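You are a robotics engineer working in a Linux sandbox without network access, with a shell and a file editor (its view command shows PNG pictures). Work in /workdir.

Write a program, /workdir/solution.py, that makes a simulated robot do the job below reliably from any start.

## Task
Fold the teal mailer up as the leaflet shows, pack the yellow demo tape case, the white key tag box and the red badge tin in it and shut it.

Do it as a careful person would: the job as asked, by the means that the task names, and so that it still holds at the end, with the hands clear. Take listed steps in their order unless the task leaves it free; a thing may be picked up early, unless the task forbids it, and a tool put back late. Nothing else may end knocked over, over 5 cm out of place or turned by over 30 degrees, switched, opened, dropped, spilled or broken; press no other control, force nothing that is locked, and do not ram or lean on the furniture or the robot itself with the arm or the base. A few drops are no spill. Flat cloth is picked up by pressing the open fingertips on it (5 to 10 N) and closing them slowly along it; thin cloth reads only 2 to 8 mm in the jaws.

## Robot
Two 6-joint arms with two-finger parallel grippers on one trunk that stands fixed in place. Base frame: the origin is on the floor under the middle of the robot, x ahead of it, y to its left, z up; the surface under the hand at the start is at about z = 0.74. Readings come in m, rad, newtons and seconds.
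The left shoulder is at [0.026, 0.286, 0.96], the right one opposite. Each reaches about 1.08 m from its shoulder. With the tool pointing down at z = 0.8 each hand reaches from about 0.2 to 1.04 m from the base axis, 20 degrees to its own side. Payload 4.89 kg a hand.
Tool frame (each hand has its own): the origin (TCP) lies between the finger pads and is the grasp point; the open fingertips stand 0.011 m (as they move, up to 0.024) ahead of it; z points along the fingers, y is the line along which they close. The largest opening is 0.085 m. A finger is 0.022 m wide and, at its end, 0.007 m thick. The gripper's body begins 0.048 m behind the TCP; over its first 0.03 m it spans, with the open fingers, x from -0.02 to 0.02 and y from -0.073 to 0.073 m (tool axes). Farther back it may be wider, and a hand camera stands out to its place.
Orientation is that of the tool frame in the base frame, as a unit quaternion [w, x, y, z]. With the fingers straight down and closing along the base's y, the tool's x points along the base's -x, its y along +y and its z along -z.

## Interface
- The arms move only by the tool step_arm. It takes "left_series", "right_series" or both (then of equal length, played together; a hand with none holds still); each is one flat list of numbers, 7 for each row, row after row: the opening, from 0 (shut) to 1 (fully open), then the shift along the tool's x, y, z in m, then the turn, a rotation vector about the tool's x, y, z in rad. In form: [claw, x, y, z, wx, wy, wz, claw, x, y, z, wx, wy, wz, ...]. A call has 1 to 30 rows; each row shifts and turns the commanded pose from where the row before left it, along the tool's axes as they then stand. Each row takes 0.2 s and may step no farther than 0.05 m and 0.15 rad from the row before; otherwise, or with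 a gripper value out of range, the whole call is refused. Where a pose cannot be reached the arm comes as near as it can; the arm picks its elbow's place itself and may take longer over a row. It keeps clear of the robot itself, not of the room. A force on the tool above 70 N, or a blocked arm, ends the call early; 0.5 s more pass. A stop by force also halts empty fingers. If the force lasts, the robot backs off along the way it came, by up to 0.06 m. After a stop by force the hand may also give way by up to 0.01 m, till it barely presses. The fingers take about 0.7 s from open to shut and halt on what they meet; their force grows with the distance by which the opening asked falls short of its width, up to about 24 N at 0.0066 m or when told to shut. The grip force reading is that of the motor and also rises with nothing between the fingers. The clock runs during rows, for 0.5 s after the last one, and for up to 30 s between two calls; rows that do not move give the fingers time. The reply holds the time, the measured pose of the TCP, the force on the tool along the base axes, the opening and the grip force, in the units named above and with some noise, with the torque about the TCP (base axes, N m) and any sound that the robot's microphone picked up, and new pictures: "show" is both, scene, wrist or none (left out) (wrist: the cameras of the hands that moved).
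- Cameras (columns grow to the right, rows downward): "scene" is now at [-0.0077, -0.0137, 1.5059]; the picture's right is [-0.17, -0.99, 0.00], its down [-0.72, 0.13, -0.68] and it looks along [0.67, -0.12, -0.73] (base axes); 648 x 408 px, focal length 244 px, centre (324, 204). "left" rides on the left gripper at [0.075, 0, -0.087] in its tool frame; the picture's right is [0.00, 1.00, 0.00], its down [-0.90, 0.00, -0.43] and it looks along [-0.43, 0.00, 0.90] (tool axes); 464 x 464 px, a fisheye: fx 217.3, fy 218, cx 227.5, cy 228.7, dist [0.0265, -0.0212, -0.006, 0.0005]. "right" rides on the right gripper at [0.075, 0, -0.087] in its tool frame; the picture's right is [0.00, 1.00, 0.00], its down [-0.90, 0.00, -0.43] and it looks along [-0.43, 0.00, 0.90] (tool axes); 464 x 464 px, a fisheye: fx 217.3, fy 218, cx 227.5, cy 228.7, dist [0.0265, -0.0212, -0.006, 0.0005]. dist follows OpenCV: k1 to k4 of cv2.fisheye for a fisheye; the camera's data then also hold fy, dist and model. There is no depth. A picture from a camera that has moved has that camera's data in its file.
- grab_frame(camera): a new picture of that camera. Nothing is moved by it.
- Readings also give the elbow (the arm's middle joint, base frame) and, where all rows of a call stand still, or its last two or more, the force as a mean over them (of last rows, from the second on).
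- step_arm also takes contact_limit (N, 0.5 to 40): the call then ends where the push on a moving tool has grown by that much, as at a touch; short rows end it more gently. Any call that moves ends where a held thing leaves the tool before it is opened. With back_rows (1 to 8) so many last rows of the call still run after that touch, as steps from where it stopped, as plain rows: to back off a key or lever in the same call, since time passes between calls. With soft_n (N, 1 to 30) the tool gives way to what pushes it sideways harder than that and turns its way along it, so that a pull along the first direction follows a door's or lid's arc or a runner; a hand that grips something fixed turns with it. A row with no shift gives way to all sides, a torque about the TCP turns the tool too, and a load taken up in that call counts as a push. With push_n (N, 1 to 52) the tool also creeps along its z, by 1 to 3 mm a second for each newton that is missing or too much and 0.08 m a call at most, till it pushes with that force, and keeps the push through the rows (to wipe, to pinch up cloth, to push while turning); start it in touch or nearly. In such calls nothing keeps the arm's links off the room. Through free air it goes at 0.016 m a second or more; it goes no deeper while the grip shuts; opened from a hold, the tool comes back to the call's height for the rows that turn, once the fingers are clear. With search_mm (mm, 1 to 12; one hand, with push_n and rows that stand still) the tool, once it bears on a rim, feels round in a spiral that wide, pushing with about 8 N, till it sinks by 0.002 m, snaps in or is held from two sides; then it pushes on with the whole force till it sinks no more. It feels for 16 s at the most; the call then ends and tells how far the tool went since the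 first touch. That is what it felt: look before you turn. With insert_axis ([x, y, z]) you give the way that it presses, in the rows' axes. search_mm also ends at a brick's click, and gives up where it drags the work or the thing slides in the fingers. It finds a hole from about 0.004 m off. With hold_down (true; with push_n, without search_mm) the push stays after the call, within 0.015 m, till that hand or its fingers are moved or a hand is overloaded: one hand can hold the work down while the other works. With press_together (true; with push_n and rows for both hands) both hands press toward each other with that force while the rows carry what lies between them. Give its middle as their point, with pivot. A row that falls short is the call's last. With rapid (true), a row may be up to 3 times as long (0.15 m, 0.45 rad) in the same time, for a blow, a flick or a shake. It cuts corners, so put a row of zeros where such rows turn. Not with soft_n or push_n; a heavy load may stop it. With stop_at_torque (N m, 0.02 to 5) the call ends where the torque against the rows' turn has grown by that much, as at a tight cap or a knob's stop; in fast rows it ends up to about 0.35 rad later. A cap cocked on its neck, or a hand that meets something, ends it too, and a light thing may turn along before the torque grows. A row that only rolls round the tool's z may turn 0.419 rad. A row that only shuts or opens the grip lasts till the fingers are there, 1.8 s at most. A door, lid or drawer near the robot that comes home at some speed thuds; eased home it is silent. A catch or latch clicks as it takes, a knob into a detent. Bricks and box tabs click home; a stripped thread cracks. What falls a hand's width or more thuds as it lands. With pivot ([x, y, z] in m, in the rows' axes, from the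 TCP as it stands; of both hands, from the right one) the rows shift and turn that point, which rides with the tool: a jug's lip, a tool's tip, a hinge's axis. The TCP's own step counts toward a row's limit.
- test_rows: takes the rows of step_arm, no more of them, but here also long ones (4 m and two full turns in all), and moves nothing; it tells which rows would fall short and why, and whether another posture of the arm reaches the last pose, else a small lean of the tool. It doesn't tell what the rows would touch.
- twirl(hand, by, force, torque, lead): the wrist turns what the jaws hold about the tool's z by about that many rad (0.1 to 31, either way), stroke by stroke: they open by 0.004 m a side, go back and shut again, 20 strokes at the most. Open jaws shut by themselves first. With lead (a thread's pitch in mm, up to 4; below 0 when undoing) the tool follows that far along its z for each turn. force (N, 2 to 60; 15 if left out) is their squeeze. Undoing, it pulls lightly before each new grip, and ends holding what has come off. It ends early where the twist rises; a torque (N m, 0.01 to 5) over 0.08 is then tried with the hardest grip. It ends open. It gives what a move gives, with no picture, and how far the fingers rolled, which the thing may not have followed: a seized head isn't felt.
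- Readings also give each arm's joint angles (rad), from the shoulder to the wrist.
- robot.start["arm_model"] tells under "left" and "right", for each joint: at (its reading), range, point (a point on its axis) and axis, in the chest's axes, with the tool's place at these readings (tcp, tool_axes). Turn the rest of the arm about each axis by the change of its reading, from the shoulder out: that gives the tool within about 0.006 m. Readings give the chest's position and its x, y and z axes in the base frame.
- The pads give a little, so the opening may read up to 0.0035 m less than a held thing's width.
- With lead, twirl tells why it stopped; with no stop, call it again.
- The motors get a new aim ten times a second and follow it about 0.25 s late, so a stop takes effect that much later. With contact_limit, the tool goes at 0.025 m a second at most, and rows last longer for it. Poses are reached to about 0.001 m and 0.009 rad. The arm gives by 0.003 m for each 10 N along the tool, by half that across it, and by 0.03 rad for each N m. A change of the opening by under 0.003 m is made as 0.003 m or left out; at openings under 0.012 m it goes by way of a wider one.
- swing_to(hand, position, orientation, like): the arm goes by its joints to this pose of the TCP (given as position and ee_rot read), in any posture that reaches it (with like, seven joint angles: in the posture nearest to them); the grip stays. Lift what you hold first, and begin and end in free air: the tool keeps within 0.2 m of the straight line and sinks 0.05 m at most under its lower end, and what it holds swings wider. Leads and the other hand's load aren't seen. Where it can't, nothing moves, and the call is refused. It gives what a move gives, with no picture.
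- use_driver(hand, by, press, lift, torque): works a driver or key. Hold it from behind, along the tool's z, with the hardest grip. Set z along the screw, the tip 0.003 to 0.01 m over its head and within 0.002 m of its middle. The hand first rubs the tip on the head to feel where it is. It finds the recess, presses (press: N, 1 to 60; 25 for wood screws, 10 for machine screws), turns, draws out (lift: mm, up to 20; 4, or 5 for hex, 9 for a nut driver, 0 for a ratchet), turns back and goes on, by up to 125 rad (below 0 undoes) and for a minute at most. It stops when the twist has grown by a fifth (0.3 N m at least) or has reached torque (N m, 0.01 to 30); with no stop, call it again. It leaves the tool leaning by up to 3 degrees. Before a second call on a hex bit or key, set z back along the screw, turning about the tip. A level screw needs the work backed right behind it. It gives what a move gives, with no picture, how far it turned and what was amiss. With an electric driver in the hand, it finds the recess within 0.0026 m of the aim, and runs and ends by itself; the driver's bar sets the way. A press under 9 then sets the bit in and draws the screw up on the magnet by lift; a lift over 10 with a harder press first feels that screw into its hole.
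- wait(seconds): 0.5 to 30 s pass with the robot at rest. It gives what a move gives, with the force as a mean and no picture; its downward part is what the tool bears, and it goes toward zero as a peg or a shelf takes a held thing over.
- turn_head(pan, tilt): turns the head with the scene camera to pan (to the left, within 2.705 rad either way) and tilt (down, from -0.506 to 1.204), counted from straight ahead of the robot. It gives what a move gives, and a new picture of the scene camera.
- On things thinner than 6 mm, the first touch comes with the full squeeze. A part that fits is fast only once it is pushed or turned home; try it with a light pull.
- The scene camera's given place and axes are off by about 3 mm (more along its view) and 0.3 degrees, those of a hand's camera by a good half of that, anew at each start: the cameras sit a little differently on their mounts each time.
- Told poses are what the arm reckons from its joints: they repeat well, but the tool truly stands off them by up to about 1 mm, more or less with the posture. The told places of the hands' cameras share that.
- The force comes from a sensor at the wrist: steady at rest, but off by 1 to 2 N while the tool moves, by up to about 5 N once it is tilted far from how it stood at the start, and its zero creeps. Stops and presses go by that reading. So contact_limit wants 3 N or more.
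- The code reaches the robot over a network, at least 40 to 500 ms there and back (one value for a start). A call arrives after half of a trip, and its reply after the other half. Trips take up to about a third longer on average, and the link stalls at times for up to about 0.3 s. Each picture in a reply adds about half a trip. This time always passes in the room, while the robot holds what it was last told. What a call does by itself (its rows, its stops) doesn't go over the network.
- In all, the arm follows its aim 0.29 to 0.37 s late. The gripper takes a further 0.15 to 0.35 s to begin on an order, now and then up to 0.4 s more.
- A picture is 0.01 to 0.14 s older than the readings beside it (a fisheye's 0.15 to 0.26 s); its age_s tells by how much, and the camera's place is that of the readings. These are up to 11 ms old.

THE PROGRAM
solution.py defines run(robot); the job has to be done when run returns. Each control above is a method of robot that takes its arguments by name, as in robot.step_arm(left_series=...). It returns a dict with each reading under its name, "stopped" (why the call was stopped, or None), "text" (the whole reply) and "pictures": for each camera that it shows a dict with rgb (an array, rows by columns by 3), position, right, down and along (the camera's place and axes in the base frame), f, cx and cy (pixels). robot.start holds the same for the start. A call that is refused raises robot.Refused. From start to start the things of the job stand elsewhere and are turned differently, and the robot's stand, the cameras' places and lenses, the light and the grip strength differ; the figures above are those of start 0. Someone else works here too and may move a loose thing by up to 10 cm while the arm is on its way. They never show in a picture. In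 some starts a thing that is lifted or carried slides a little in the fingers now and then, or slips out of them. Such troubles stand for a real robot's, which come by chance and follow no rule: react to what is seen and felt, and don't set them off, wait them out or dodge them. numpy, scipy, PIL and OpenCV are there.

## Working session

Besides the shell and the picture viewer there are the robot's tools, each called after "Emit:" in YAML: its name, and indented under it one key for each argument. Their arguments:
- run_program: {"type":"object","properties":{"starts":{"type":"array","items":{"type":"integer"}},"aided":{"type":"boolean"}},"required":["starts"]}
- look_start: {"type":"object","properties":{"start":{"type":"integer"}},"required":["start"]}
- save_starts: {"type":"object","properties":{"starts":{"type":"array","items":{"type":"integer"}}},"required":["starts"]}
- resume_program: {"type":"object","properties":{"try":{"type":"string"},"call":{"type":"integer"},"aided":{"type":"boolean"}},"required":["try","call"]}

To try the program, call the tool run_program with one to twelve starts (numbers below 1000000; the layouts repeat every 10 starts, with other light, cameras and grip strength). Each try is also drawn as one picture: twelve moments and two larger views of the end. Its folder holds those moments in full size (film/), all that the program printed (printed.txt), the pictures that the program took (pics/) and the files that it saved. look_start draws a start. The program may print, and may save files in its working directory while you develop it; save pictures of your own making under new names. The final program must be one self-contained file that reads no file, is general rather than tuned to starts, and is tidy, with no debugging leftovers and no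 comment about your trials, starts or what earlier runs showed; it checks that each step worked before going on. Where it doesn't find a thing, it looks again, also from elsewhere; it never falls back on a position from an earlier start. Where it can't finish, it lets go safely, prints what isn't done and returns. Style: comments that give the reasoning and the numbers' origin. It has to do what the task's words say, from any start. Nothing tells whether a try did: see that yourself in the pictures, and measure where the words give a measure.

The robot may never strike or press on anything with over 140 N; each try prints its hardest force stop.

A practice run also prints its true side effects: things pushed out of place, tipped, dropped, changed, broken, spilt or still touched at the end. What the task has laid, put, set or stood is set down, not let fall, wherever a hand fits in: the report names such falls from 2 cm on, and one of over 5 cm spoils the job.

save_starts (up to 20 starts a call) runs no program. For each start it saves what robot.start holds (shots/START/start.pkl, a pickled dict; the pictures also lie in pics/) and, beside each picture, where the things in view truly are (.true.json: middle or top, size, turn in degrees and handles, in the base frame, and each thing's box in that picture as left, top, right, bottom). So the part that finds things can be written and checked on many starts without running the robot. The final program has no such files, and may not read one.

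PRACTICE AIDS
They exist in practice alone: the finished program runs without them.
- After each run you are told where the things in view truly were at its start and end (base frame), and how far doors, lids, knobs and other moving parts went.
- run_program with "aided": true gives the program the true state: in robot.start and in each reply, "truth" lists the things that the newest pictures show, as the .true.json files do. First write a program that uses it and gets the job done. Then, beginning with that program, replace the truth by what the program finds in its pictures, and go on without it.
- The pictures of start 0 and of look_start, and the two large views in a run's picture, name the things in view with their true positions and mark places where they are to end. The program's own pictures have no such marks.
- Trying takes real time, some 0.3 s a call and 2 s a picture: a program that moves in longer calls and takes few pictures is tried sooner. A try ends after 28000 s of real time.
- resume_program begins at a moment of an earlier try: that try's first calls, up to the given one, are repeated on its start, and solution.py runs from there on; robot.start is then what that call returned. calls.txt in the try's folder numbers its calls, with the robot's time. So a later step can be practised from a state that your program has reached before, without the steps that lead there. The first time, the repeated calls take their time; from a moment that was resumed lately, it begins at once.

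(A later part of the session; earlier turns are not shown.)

View /workdir/pics/retry080.png

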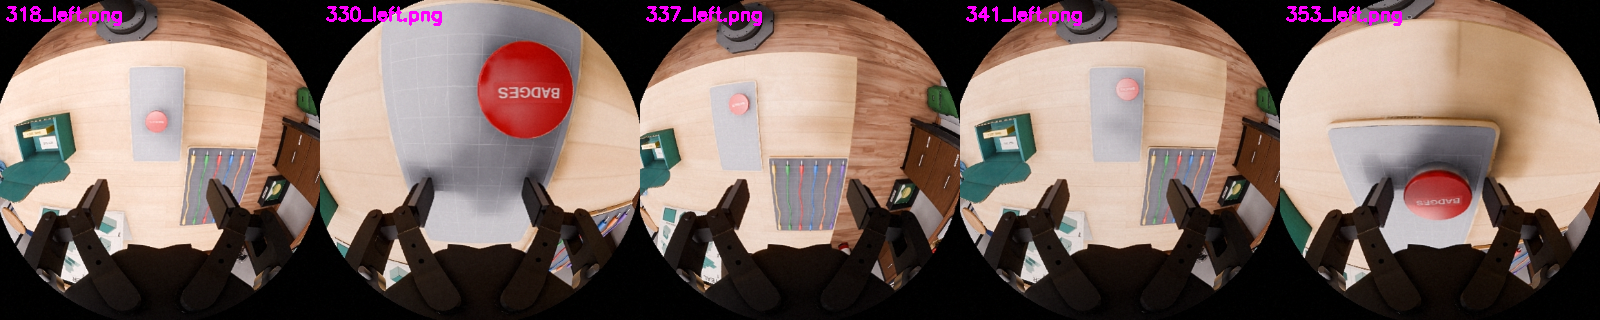

